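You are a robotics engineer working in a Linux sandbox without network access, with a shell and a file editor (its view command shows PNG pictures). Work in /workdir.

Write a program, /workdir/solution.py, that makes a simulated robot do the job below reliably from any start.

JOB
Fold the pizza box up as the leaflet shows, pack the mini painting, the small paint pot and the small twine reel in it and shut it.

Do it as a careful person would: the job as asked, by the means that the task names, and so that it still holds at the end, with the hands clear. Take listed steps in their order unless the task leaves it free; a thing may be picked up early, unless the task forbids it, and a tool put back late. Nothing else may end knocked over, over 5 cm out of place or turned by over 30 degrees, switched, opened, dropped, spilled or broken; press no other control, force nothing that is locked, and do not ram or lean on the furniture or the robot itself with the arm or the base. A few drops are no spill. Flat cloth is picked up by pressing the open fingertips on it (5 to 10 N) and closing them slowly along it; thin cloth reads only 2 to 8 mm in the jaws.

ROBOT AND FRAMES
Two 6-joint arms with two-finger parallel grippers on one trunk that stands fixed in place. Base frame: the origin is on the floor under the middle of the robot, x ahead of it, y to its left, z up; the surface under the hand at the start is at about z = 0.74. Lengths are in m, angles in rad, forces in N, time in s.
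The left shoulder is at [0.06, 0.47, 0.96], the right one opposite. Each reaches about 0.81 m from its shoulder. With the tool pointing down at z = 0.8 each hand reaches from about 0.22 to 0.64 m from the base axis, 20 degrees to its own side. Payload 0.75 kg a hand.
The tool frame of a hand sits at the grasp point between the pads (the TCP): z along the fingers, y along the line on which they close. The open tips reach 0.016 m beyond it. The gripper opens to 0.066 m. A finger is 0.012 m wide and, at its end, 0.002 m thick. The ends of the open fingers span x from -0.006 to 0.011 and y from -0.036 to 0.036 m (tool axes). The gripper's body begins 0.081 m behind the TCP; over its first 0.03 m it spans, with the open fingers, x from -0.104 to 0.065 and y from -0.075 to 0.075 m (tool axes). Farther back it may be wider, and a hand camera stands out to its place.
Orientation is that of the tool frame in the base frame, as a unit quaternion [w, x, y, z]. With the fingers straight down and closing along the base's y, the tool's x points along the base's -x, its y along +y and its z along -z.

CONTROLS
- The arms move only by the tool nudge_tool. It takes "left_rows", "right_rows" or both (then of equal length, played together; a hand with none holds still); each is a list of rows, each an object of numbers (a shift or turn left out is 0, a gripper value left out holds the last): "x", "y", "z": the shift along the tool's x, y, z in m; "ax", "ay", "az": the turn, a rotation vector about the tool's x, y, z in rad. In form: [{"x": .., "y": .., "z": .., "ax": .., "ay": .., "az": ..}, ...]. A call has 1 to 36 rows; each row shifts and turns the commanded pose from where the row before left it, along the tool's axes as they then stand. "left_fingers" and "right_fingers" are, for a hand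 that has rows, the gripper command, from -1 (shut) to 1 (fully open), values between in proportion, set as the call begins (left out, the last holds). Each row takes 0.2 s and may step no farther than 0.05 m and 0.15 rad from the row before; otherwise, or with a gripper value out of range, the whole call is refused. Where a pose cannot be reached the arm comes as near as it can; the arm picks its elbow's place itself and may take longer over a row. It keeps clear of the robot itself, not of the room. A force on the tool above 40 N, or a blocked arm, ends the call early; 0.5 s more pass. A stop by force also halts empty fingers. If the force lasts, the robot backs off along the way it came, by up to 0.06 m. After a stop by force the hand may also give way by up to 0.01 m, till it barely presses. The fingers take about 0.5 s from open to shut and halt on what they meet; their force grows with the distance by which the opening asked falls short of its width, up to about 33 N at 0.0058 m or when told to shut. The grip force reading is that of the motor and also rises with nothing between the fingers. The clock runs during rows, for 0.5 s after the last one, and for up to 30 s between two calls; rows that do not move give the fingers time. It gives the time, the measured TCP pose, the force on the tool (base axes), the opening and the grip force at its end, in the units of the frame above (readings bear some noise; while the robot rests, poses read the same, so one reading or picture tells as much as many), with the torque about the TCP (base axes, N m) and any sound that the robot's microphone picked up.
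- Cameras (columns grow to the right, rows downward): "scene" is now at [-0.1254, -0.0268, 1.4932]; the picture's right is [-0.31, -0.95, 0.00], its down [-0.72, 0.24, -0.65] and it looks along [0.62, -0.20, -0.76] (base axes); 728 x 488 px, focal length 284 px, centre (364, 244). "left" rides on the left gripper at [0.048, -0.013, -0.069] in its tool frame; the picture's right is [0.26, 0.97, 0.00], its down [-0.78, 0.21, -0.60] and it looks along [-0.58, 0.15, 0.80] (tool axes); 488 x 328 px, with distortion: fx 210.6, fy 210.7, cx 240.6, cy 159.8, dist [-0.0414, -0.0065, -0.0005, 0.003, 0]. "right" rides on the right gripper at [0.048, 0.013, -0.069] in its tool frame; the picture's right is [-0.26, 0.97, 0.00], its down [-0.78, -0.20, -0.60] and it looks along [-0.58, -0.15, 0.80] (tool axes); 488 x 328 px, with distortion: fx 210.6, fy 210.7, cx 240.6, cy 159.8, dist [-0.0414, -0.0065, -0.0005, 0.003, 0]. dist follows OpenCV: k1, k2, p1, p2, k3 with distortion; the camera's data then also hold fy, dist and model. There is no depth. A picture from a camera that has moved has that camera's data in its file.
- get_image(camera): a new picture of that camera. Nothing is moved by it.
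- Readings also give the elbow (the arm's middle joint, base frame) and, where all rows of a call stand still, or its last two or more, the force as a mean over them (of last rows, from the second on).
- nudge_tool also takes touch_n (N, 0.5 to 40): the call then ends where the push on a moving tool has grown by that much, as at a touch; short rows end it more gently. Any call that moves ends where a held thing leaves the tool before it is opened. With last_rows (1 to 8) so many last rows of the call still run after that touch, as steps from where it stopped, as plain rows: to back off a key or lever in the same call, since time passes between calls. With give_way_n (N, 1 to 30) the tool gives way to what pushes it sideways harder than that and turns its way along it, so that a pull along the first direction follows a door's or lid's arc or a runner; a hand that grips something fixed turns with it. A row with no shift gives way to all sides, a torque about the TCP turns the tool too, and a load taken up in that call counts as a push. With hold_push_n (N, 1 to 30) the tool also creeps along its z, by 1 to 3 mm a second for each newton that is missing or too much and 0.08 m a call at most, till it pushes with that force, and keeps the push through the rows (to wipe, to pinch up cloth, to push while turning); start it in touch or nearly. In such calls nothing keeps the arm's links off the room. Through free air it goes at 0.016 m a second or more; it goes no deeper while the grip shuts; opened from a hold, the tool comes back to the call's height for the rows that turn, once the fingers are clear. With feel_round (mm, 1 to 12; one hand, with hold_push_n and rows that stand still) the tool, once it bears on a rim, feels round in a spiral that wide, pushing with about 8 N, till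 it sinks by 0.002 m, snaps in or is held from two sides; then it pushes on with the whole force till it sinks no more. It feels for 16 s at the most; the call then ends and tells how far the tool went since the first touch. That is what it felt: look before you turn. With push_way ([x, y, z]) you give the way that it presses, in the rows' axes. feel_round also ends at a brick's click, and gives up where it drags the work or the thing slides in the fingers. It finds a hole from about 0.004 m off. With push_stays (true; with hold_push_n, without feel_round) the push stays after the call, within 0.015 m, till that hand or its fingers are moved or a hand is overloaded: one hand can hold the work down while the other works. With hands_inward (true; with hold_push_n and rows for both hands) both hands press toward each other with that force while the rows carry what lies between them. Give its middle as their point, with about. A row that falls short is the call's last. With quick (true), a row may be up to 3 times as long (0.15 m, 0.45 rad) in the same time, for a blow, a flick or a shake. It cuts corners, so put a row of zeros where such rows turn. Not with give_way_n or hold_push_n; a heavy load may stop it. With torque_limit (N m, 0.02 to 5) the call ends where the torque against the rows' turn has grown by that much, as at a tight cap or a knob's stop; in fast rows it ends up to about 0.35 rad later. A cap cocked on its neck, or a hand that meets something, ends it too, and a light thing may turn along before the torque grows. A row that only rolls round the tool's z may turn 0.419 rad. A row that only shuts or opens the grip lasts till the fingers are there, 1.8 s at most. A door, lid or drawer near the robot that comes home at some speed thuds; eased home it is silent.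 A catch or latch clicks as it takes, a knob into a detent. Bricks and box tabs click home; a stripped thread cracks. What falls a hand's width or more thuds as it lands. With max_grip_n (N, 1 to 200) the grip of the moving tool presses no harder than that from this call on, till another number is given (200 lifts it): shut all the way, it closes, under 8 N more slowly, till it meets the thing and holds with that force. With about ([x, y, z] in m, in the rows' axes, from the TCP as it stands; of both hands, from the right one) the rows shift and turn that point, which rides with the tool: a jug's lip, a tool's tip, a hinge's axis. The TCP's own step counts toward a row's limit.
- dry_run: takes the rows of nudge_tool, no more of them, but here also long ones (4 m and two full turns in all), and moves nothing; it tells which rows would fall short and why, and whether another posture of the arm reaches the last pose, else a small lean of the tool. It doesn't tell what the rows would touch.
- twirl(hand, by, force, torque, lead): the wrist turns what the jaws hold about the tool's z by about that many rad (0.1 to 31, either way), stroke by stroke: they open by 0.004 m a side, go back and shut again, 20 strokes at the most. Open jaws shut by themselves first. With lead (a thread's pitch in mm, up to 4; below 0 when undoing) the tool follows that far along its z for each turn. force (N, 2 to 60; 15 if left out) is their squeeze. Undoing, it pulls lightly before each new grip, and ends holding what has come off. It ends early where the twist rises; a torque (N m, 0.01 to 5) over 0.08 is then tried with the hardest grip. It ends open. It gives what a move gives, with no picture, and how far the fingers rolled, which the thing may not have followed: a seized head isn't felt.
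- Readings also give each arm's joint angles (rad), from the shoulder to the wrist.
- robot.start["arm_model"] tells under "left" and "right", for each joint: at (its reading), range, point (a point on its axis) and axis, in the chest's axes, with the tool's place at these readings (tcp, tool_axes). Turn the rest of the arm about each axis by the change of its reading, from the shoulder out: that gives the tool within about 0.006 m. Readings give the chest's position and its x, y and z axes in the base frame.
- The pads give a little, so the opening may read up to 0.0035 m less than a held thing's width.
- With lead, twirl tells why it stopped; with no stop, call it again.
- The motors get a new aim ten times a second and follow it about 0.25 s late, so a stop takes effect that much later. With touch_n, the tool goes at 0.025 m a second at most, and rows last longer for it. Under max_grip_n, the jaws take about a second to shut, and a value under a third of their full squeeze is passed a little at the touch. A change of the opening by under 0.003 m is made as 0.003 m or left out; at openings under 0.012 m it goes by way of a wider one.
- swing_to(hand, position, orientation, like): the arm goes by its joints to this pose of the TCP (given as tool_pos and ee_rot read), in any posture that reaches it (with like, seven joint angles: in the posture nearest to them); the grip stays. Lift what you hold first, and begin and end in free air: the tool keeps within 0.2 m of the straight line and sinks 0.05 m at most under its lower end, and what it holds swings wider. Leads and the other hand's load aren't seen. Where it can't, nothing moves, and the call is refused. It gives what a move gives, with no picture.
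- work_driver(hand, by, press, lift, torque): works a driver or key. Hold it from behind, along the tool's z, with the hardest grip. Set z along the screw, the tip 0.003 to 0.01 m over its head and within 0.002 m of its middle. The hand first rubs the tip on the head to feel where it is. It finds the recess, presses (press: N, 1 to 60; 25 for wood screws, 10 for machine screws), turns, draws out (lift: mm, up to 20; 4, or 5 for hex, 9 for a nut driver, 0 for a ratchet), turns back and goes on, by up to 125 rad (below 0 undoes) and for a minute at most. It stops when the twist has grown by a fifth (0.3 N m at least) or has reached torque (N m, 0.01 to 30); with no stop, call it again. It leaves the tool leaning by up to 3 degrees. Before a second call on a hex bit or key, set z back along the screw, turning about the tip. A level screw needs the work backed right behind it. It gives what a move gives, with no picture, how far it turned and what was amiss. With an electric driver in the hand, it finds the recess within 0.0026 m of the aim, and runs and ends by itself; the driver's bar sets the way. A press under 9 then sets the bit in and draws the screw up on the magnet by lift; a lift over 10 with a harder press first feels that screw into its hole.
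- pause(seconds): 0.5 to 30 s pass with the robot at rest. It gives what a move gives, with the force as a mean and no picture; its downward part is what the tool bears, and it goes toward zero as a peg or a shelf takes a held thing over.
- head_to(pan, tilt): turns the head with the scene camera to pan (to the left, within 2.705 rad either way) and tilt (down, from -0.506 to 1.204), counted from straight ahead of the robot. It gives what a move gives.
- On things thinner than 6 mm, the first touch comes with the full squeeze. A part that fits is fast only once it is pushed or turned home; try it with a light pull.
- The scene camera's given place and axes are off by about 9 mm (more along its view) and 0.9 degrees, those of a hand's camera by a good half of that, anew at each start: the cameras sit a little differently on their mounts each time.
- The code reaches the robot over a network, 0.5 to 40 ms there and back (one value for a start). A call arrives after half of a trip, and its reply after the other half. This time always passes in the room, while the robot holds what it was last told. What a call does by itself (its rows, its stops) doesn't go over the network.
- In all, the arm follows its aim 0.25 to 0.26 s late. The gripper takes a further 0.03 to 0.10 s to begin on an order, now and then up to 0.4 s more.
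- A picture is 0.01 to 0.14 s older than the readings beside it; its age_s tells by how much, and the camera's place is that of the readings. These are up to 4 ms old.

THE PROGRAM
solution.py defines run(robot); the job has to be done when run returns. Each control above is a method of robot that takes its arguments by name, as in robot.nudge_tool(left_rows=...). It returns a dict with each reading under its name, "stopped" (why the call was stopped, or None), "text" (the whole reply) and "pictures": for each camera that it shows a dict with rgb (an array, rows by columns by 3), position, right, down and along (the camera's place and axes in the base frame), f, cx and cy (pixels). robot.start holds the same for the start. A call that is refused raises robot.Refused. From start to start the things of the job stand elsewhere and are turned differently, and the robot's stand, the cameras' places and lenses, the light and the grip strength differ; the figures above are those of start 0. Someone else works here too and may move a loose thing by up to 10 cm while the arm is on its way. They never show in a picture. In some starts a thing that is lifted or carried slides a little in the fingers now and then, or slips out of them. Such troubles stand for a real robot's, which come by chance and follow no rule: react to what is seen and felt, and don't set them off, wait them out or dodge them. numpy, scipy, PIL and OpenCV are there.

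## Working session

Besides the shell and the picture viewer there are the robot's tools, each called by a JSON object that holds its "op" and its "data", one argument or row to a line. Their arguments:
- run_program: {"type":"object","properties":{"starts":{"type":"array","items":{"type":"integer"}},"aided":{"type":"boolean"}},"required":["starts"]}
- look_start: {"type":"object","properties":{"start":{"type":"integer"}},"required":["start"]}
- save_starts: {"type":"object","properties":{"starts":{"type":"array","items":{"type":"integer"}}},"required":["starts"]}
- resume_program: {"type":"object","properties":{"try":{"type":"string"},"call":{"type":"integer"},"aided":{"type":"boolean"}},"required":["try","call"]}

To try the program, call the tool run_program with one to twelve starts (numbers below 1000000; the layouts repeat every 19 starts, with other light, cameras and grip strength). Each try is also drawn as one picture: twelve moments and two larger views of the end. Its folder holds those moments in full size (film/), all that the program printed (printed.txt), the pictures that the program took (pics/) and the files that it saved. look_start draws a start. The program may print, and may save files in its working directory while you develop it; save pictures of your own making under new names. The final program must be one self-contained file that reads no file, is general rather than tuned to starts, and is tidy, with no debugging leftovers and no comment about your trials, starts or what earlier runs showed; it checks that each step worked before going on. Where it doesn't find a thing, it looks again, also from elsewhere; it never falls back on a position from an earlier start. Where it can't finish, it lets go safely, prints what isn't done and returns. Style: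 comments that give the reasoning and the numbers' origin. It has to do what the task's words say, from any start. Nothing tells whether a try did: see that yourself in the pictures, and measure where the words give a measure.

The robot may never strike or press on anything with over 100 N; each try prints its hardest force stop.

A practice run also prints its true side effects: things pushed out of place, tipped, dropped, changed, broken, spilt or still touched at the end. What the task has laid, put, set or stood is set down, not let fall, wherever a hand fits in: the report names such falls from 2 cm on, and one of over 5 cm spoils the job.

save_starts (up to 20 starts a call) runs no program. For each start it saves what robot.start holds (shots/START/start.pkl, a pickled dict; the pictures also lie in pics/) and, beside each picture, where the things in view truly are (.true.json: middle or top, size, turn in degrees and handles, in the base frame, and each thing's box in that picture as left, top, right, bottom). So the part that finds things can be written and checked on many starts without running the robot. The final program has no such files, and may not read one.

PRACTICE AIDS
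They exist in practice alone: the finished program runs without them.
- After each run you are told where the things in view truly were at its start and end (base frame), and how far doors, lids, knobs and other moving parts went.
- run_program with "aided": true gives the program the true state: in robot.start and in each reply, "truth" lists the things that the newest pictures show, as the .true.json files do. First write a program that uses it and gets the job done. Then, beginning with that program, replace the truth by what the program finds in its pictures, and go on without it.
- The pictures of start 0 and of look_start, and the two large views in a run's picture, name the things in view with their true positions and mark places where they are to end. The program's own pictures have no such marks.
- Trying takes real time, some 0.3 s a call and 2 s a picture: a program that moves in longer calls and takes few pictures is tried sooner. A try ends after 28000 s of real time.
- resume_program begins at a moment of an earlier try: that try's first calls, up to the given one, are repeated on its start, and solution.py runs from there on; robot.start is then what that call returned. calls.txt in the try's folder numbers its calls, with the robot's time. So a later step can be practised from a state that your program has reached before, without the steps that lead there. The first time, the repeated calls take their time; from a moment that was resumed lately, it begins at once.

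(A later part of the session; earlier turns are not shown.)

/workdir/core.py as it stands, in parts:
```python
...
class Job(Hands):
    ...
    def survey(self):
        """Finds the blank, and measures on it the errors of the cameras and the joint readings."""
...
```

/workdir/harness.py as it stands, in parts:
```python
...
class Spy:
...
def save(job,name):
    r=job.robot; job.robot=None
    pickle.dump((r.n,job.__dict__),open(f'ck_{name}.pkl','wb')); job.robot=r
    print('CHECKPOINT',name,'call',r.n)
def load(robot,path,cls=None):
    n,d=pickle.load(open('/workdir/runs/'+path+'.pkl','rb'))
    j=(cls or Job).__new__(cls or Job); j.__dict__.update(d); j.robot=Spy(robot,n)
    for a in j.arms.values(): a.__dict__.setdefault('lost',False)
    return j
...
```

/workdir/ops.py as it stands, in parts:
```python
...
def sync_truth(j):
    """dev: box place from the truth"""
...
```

View /workdir/runs/066_start12/sheet.png

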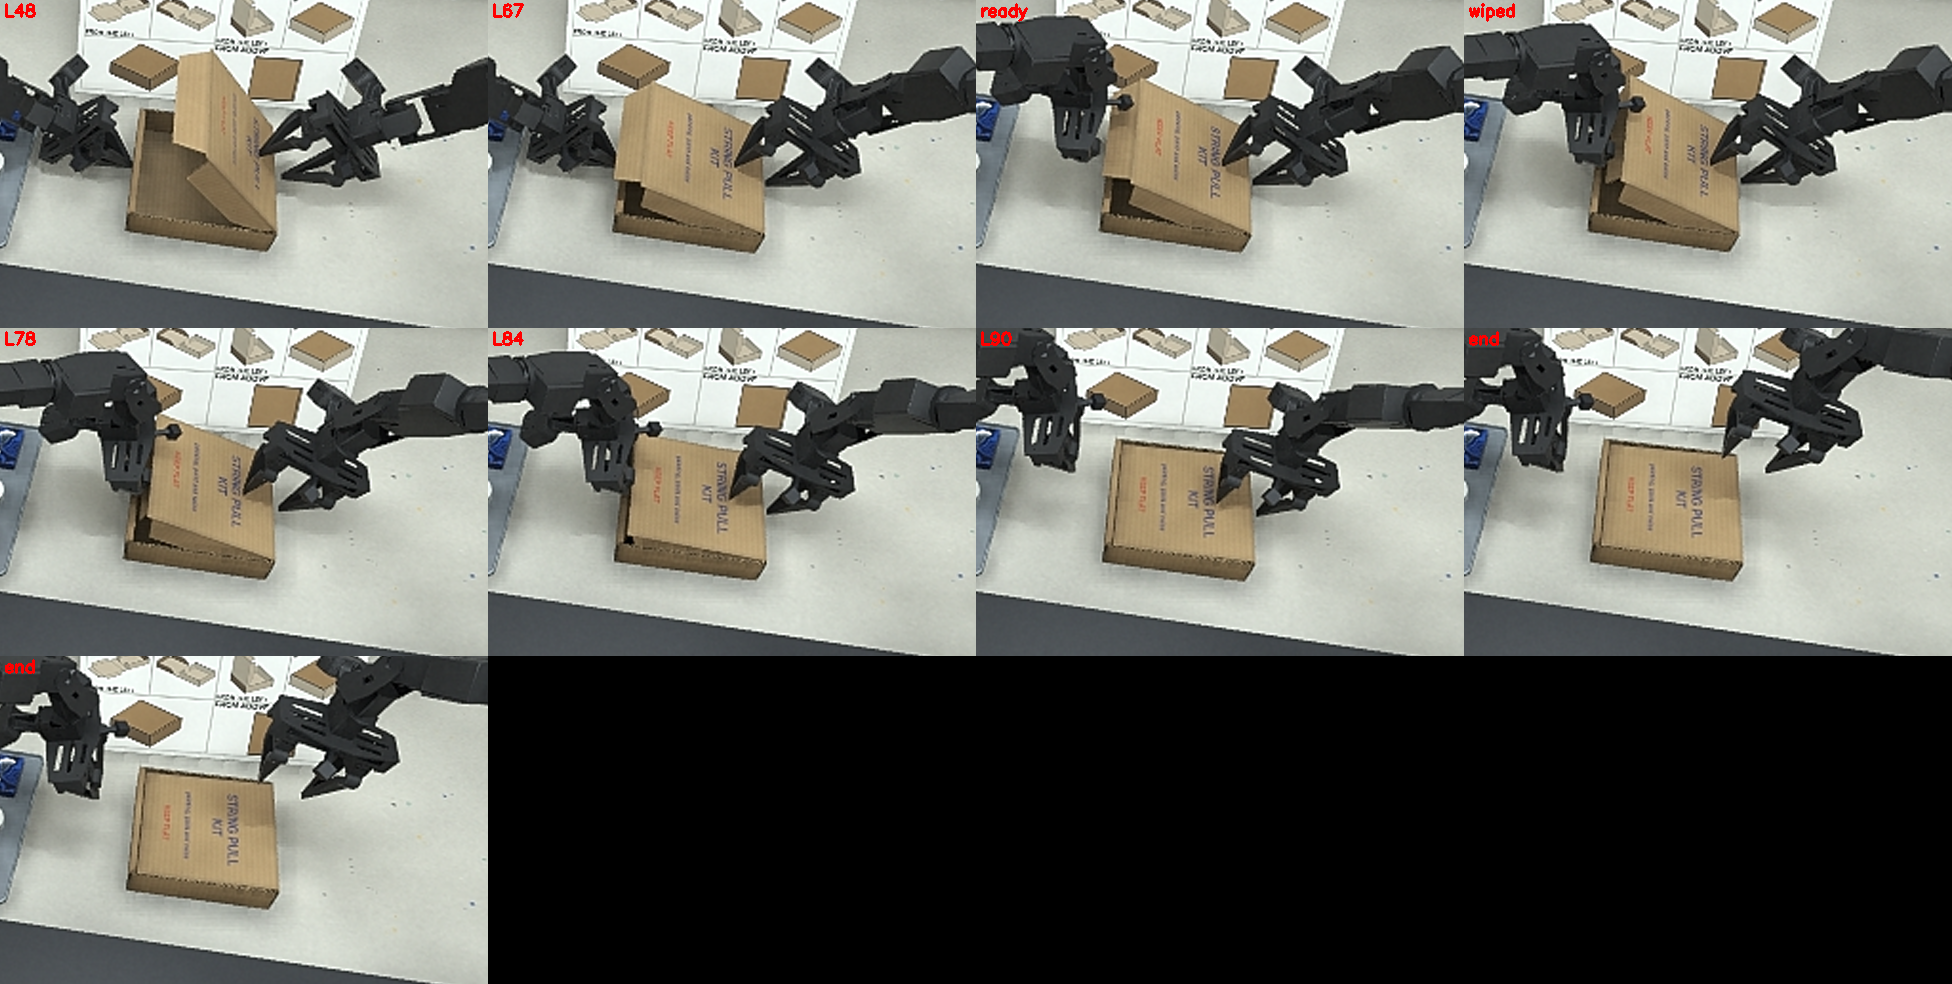

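```bash
cd /workdir; head -48 runs/061_start12/printed.txt | cut -c1-150; python3 - <<'E'
import json,glob,numpy as np
for s in range(19):
    T={}
    for f in glob.glob(f'shots/{s}/pics/*.true.json'):
        for t in json.load(open(f))['things']: T[t['name']]=t
    l=T.get('box leaflet'); k=T.get('kit tray')
    oth=[n for n in T if not n.startswith('pizza') and n not in('box leaflet','kit tray','mini painting','small paint pot','small twine reel')]
    print(s,l and (l['centre'],l['size'],l['yaw'],l.get('tilt')),k and (k['centre'],k['yaw']),[(n,T[n]['centre'],T[n]['size']) for n in oth])
E
```

```text
moved [ 394. -119.   -1.]
   down [[-132.5, -252.2, -0.2], [-66.9, -252.4, 2.8]] w 65.7 [ 6.  2. 23.] 0.1 trim 0 
   t-3 [[-129.0, -252.4, -0.0], [-71.0, -252.5, 2.8]] w 58.0 [ 3.  2. 15.] 5.0 trim 0 
   t6 [[-128.2, -252.5, 8.0], [-74.5, -252.5, 2.6]] w 53.9 [-16.  -3.  28.] 15.5 trim 2 nW=12
   t19 [[-118.5, -251.3, 19.1], [-68.6, -251.5, 3.2]] w 52.4 [-19.  -4.  33.] 15.9 trim 9 nW=29
   t34 [[-101.4, -251.2, 22.6], [-72.6, -251.2, 4.5]] w 34.1 [-9. -2.  8.] 0.0 trim 0 nW=13
nW rest 13.2 [ 406. -117.    0.]
   down [[-131.4, -250.2, 1.8], [-65.4, -250.3, 2.8]] w 66.0 [ 2.  2. 25.] 0.0 trim 0 
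   t-1 [[-127.9, -250.2, 1.5], [-66.3, -250.2, 2.7]] w 61.7 [ 1.  0. 20.] 8.2 trim 0 
nW rest 13.0 [ 406. -117.    0.]
   down [[-132.4, -249.2, 1.9], [-66.7, -249.0, 2.8]] w 65.7 [ 1.  1. 25.] 0.1 trim 0 
   t-1 [[-127.7, -249.3, 1.4], [-67.2, -249.1, 2.8]] w 60.5 [-0. -1. 24.] 8.6 trim 0 
nW rest 13.0 [ 407. -117.    0.]
   down [[-132.1, -251.3, 1.8], [-66.1, -251.3, 2.8]] w 66.0 [-0.  0. 22.] 0.1 trim 0 
   t-1 [[-127.8, -251.2, 1.4], [-66.7, -251.0, 2.7]] w 61.1 [ 0.  1. 26.] 8.1 trim 0 
nW rest 12.8 [ 406. -117.    0.]
   down [[-132.8, -249.1, 2.0], [-66.8, -248.8, 3.0]] w 66.0 [ 2.  1. 20.] 0.2 trim 0 
   t-1 [[-127.9, -249.6, 1.5], [-67.8, -249.2, 2.9]] w 60.1 [ 0.  3. 27.] 5.7 trim 0 
   t6 [[-126.4, -250.0, 8.2], [-67.7, -249.7, 2.9]] w 58.9 [-12.  -2.  26.] 16.1 trim 0 nW=23
   t19 [[-121.1, -249.6, 20.4], [-68.0, -249.4, 3.3]] w 55.8 [-18.  -4.  35.] 16.2 trim 8 nW=43
   t34 [[-101.2, -247.8, 24.2], [-70.5, -247.5, 5.0]] w 36.3 [-10.  -2.  11.] 9.8 trim 0 nW=39
   [660] STOPPED stopped in row 3 (right hand): the force on the tool passed its limit at 42 N (the readings are from after the stop); the commanded p
   t50 [[-96.2, -246.6, 26.4], [-66.7, -246.6, 5.2]] w 36.3 [8. 3. 3.] 9.7 trim 0 nW=43
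nW rest 21.6 [ 424. -118.    0.]
   down [[-130.1, -252.2, 2.1], [-66.6, -252.5, 2.7]] w 63.5 [ 1. -1. 21.] 2.3 trim 0 
   t-1 [[-124.7, -252.3, 1.7], [-67.4, -252.5, 2.8]] w 57.3 [ 3.  2. 24.] 5.4 trim 0 
   t6 [[-123.2, -252.4, 7.9], [-67.6, -252.7, 2.7]] w 55.8 [-14.  -3.  28.] 16.3 trim 0 nW=32
   t19 [[-116.7, -252.4, 19.3], [-68.7, -252.4, 3.5]] w 50.5 [-18.  -3.  30.] 12.9 trim 4 nW=52
   t34 [[-99.4, -250.7, 22.8], [-70.3, -250.4, 4.4]] w 34.4 [-13.  -2.  20.] 11.2 trim 0 nW=55
   [681] STOPPED stopped in row 4 (right hand): the force on the tool passed its limit at 40 N (the readings are from after the stop); the commanded p
   t50 [[-93.9, -250.3, 26.8], [-68.6, -249.9, 6.3]] w 32.5 [5. 2. 7.] 10.8 trim 0 nW=63
nW rest 32.6 [ 443. -120.    0.]
   down [[-127.7, -251.5, 3.6], [-62.0, -251.5, 3.2]] w 65.7 [ 3.  1. 16.] 0.8 trim 0 
   t0 [[-120.2, -251.9, 3.5], [-62.5, -251.7, 3.3]] w 57.7 [-8. -2. 17.] 0.7 trim 0 
   t0 [[-119.8, -251.8, 3.7], [-62.8, -251.7, 2.9]] w 57.0 [-13.  -3.  25.] 10.2 trim 0 
   t0 [[-119.5, -251.9, 4.1], [-62.8, -251.7, 2.8]] w 56.7 [-15.  -4.  28.] 9.8 trim 1 
   t16 [[-108.7, -251.0, 17.7], [-61.2, -251.1, 3.5]] w 49.6 [-11.  -2.  25.] 9.8 trim 0 
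   t32 [[-87.6, -251.2, 20.1], [-61.1, -251.3, 4.1]] w 31.0 [-12.  -4.  22.] 0.1 trim 0 
   t48 [[-75.2, -250.8, 21.9], [-58.9, -250.8, 4.1]] w 24.2 [-18.  -5.  31.] 0.0 trim 5 
   t50 [[-67.6, -250.5, 15.9], [-57.6, -250.5, 4.5]] w 15.2 [-14.  -3.  20.] 0.0 trim 2 
   t50 [[-67.0, -250.6, 15.3], [-57.4, -250.6, 4.3]] w 14.6 [-6. -2. 24.] 0.1 trim 0 
nW rest 76.6 [ 448. -119.    0.]
   down [[-110.7, -250.9, 3.1], [-44.7, -250.6, 3.0]] w 66.0 [ 5.  2. 17.] 0.3 trim 0 
   t0 [[-97.5, -251.3, 3.1], [-46.3, -251.0, 3.3]] w 51.2 [ 2.  0. 12.] 1.5 trim 0 
   t16 [[-86.9, -251.4, 14.9], [-47.3, -251.3, 3.4]] w 41.2 [-12.  -3.  22.] 0.0 trim 0 
   t32 [[-75.5, -251.2, 22.0], [-46.5, -251.3, 4.1]] w 34.1 [-16.  -4.  26.] 0.1 trim 0 
   t36 [[-67.7, -251.3, 19.4], [-46.2, -251.4, 4.2]] w 26.4 [-18.  -5.  28.] 0.0 trim 3 
   t36 [[-61.8, -250.9, 15.7], [-45.4, -251.0, 4.1]] w 20.1 [-17.  -3.  23.] 0.0 trim 2 
0 None ([0.372, 0.1, 0.745], -99.0) []
1 None ([0.436, 0.253, 0.745], -102.0) []Traceback (most recent call last):
  File "<stdin>", line 8, in <module>
KeyError: 'size'
```

```bash
cd /workdir; python3 - <<'E'
import json,glob,numpy as np
for s in range(19):
    T={}
    for f in glob.glob(f'shots/{s}/pics/*.true.json'):
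        for t in json.load(open(f))['things']: T[t['name']]=t
    oth=[n for n in T if not n.startswith('pizza')]
    print(s,[(n.split()[-1],T[n]['centre'],T[n].get('yaw')) for n in oth if n!='kit tray'])
print(T['box leaflet'] if 'box leaflet' in T else '', T['mini painting'], T['small paint pot'], T['small twine reel'], T['kit tray'])
import cv2
ims=[cv2.imread(glob.glob(f'shots/{s}/pics/*scene.png')[0])[20:340,60:660] for s in range(19)]
ims=[cv2.resize(i,(480,256),interpolation=cv2.INTER_AREA) for i in ims]
for s,i in enumerate(ims): cv2.putText(i,str(s),(5,20),0,0.7,(0,0,255),2)
ims.append(ims[0]*0)
cv2.imwrite('tmp/m.png',np.vstack([np.hstack(ims[i:i+4]) for i in range(0,20,4)]))
E
```

```text
0 [('painting', [0.451, 0.087, 0.752], -99.0), ('pot', [0.362, 0.102, 0.754], -99.0), ('reel', [0.285, 0.115, 0.754], -99.0)]
1 [('painting', [0.514, 0.237, 0.752], -102.0), ('pot', [0.426, 0.255, 0.754], -102.0), ('reel', [0.35, 0.271, 0.754], -102.0)]
2 [('painting', [0.394, 0.238, 0.752], 107.0), ('pot', [0.48, 0.264, 0.754], 107.0), ('reel', [0.555, 0.286, 0.754], 107.0), ('t-shirt', [0.515, 0.505, 0.762], None)]
3 [('painting', [0.332, 0.159, 0.752], 97.0), ('pot', [0.421, 0.169, 0.754], 97.0), ('reel', [0.499, 0.178, 0.754], 97.0)]
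4 [('painting', [0.441, 0.211, 0.752], -85.0), ('pot', [0.351, 0.203, 0.754], -85.0), ('reel', [0.273, 0.196, 0.754], -85.0)]
5 [('painting', [0.38, 0.159, 0.752], 73.0), ('pot', [0.466, 0.133, 0.754], 73.0), ('reel', [0.541, 0.111, 0.754], 73.0), ('t-shirt', [0.465, 0.405, 0.762], None), ('leaflet', [0.58, -0.266, 0.873], -94.0)]
6 [('painting', [0.47, 0.118, 0.752], 88.0), ('pot', [0.56, 0.116, 0.754], 88.0), ('reel', [0.638, 0.114, 0.754], 88.0)]
7 [('painting', [0.442, 0.168, 0.752], -75.0), ('pot', [0.355, 0.145, 0.754], -75.0), ('reel', [0.28, 0.125, 0.754], -75.0)]
8 [('painting', [0.554, 0.287, 0.752], -93.0), ('pot', [0.464, 0.293, 0.754], -93.0), ('reel', [0.386, 0.297, 0.754], -93.0)]
9 [('painting', [0.389, 0.245, 0.752], 104.0), ('pot', [0.477, 0.266, 0.754], 104.0), ('reel', [0.552, 0.285, 0.754], 104.0), ('leaflet', [0.621, -0.154, 0.873], -95.0)]
10 [('painting', [0.401, 0.235, 0.752], 72.0), ('pot', [0.487, 0.207, 0.754], 72.0), ('reel', [0.561, 0.183, 0.754], 72.0)]
11 [('painting', [0.508, 0.11, 0.752], -86.0), ('pot', [0.418, 0.103, 0.754], -86.0), ('reel', [0.34, 0.097, 0.754], -86.0)]
12 [('painting', [0.455, 0.193, 0.752], -92.0), ('pot', [0.365, 0.197, 0.754], -92.0), ('reel', [0.288, 0.199, 0.754], -92.0)]
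13 [('painting', [0.361, 0.185, 0.752], 99.0), ('pot', [0.45, 0.2, 0.754], 99.0), ('reel', [0.527, 0.213, 0.754], 99.0)]
14 [('painting', [0.564, 0.121, 0.752], -72.0), ('pot', [0.478, 0.093, 0.754], -72.0), ('reel', [0.404, 0.069, 0.754], -72.0), ('leaflet', [0.635, -0.231, 0.873], -93.0)]
15 [('painting', [0.3, 0.265, 0.752], 92.0), ('pot', [0.39, 0.268, 0.754], 92.0), ('reel', [0.468, 0.27, 0.754], 92.0), ('t-shirt', [0.465, 0.505, 0.762], None)]
16 [('painting', [0.573, 0.232, 0.752], -118.0), ('pot', [0.494, 0.275, 0.754], -118.0), ('reel', [0.425, 0.312, 0.754], -118.0)]
17 [('painting', [0.482, 0.257, 0.752], -97.0), ('pot', [0.393, 0.267, 0.754], -97.0), ('reel', [0.315, 0.277, 0.754], -97.0)]
18 [('painting', [0.53, 0.095, 0.752], -110.0), ('pot', [0.445, 0.125, 0.754], -110.0), ('reel', [0.372, 0.152, 0.754], -110.0)]
 {'name': 'mini painting', 'centre': [0.53, 0.095, 0.752], 'size': [0.05, 0.07, 0.017], 'yaw': -110.0, 'tilt': 0, 'foot_top_z': [0.744, 0.761], 'box': [210, 120, 251, 161]} {'name': 'small paint pot', 'centre': [0.445, 0.125, 0.754], 'size': [0.045, 0.045, 0.021], 'yaw': -110.0, 'tilt': 0, 'foot_top_z': [0.744, 0.765], 'box': [245, 91, 272, 119]} {'name': 'small twine reel', 'centre': [0.372, 0.152, 0.754], 'size': [0.044, 0.044, 0.02], 'yaw': -110.0, 'tilt': 0, 'foot_top_z': [0.744, 0.764], 'box': [273, 47, 305, 80]} {'name': 'kit tray', 'centre': [0.454, 0.122, 0.745], 'size': [0.11, 0.27, 0.011], 'yaw': -110.0, 'tilt': 0, 'foot_top_z': [0.74, 0.751], 'box': [195, 13, 334, 168]}
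```

View /workdir/tmp/m.png

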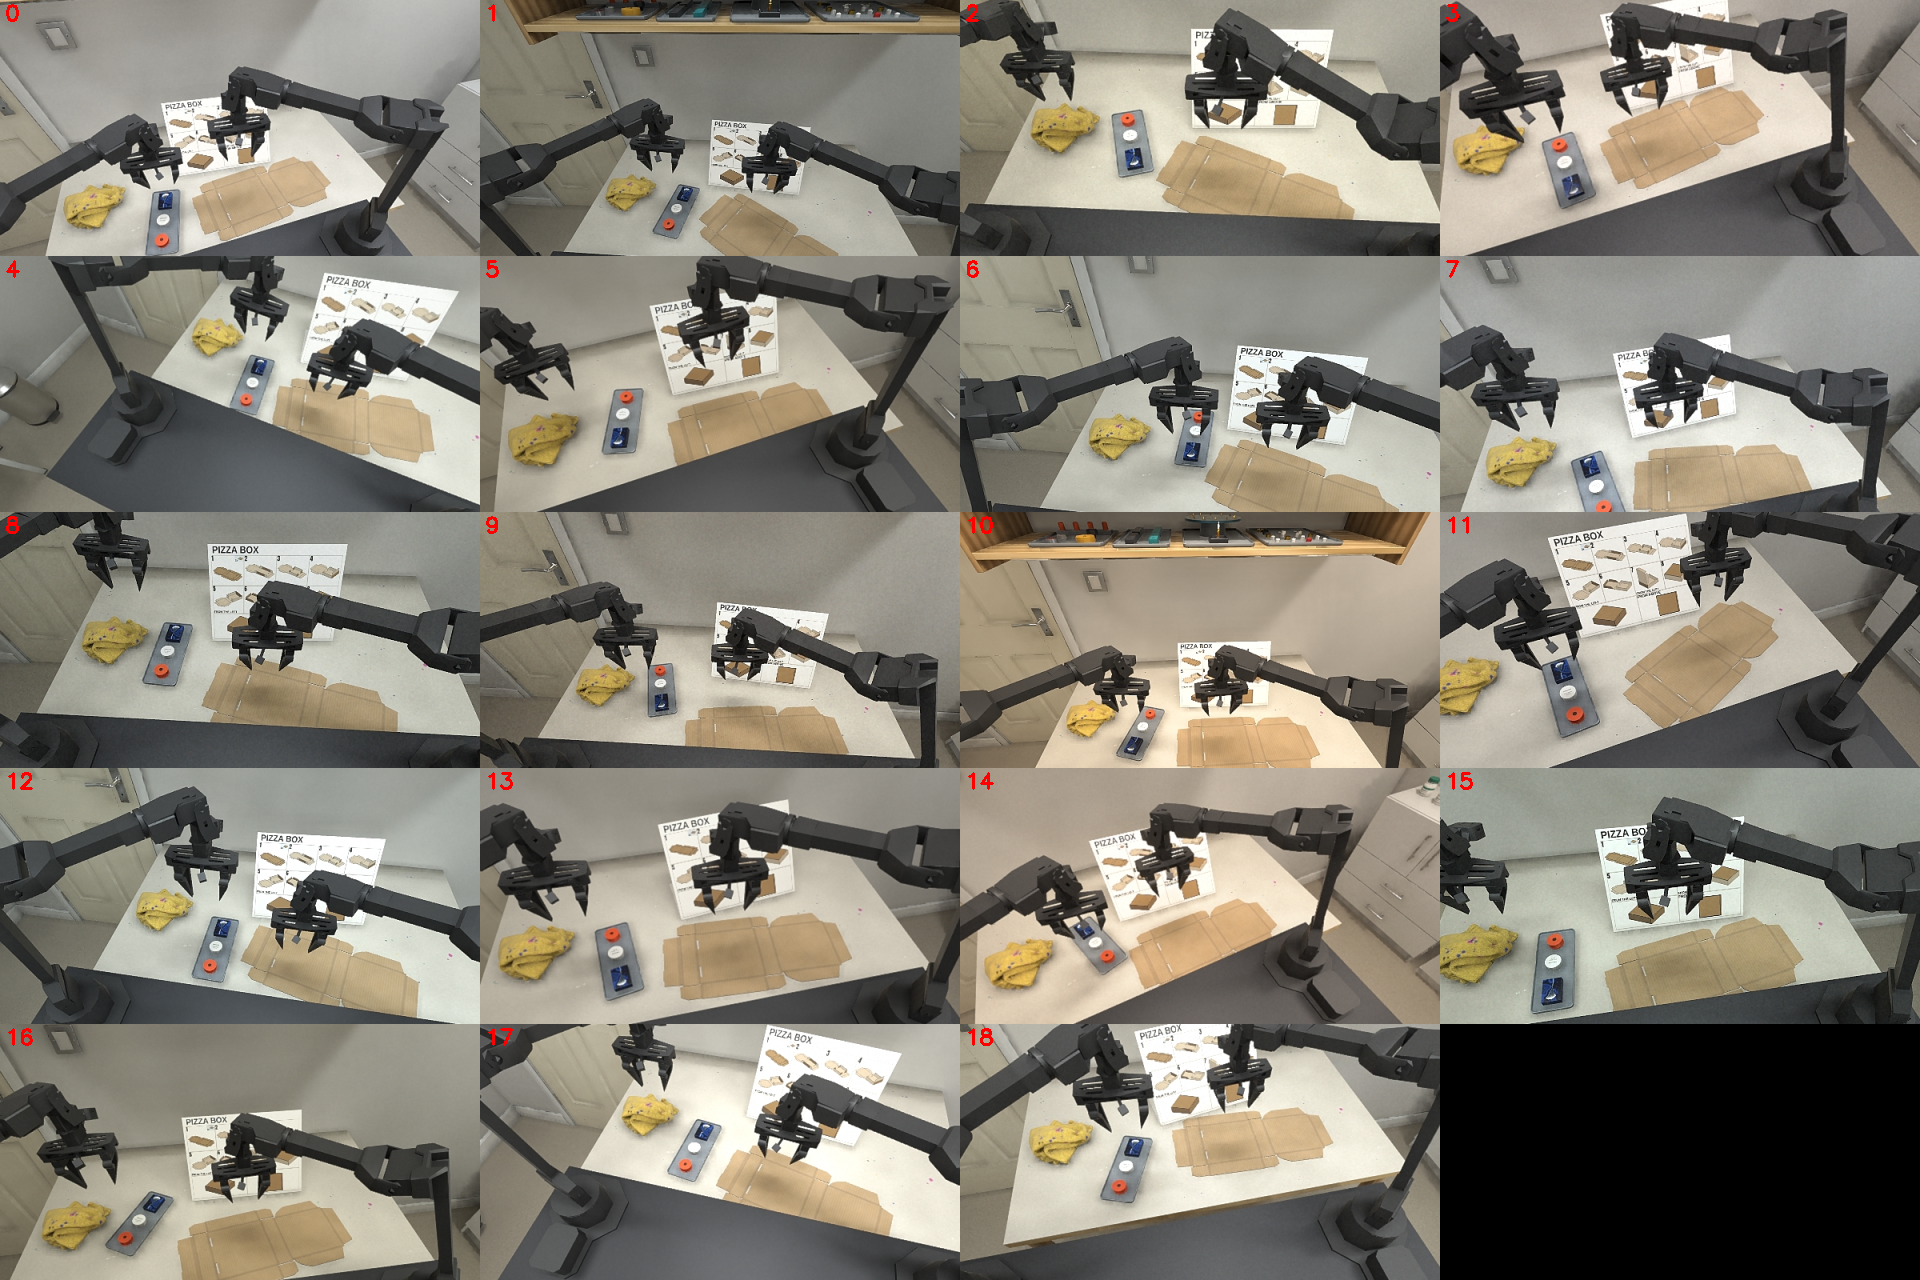

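```bash
cd /workdir; ls runs | tr '\n' ' '; echo; ls runs/008_start12 runs/008_start12/pics | head -50; du -sh runs; df -h /workdir | tail -1; tail -3 runs/066_start12/calls.txt | cut -c1-200
```

```text
002_start11 003_start0 004_start0 005_start10 005_start12 005_start13 006_start12 007_start12 008_start12 009_start12 010_start12 011_start12 012_start12 013_start12 014_start12 015_start12 016_start12 017_start12 018_start12 019_start12 020_start12 021_start12 022_start12 023_start12 024_start12 025_start12 026_start12 027_start12 028_start12 029_start12 030_start12 031_start12 032_start12 033_start12 034_start12 035_start12 036_start12 037_start12 038_start12 039_start12 040_start12 041_start12 042_start12 043_start12 044_start12 045_start12 046_start12 047_start12 048_start12 049_start12 050_start12 051_start12 052_start12 053_start12 054_start12 055_start12 056_start12 057_start12 058_start12 059_start12 060_start12 061_start12 062_start12 063_start12 064_start12 065_start12 066_start12 
runs/008_start12:
calls.txt
ck_cal.pkl
film
film.png
pics
printed.txt
solution.py

runs/008_start12/pics:
000_left.json
000_left.png
000_right.json
000_right.png
000_scene.json
000_scene.png
003_scene.json
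003_scene.png
007_right.json
007_right.png
010_right.json
010_right.png
012_right.json
012_right.png
015_right.json
015_right.png
018_right.json
018_right.png
020_right.json
020_right.png
023_right.json
023_right.png
027_left.json
027_left.png
030_left.json
030_left.png
032_left.json
032_left.png
035_left.json
035_left.png
037_left.json
037_left.png
040_left.json
040_left.png
042_left.json
042_left.png
775M	runs
/dev/vda        252G  2.2G   79G   3% /
915 1079.4 s get_image
916 1090.0 s pause
917 1090.0 s get_image
```

```bash
cd /workdir; cat > solution.py <<'E'
import sys; sys.path.insert(0,'/workdir')
from ops import *
def run(robot):
    t=time.time(); j=Job(Spy(robot)); j.survey()
    p=j.robot.get_image(camera='scene')['pictures']['scene']; est=j.place.copy(); sync_truth(j)
    print('err',(est-j.place)*[1000,1000,57.3],'time',round(time.time()-t)); j.place=est
    pickle.dump((p,j.robot.truth),open('scene.pkl','wb')); save(j,'cal')
E
```

```text
(no output)
```

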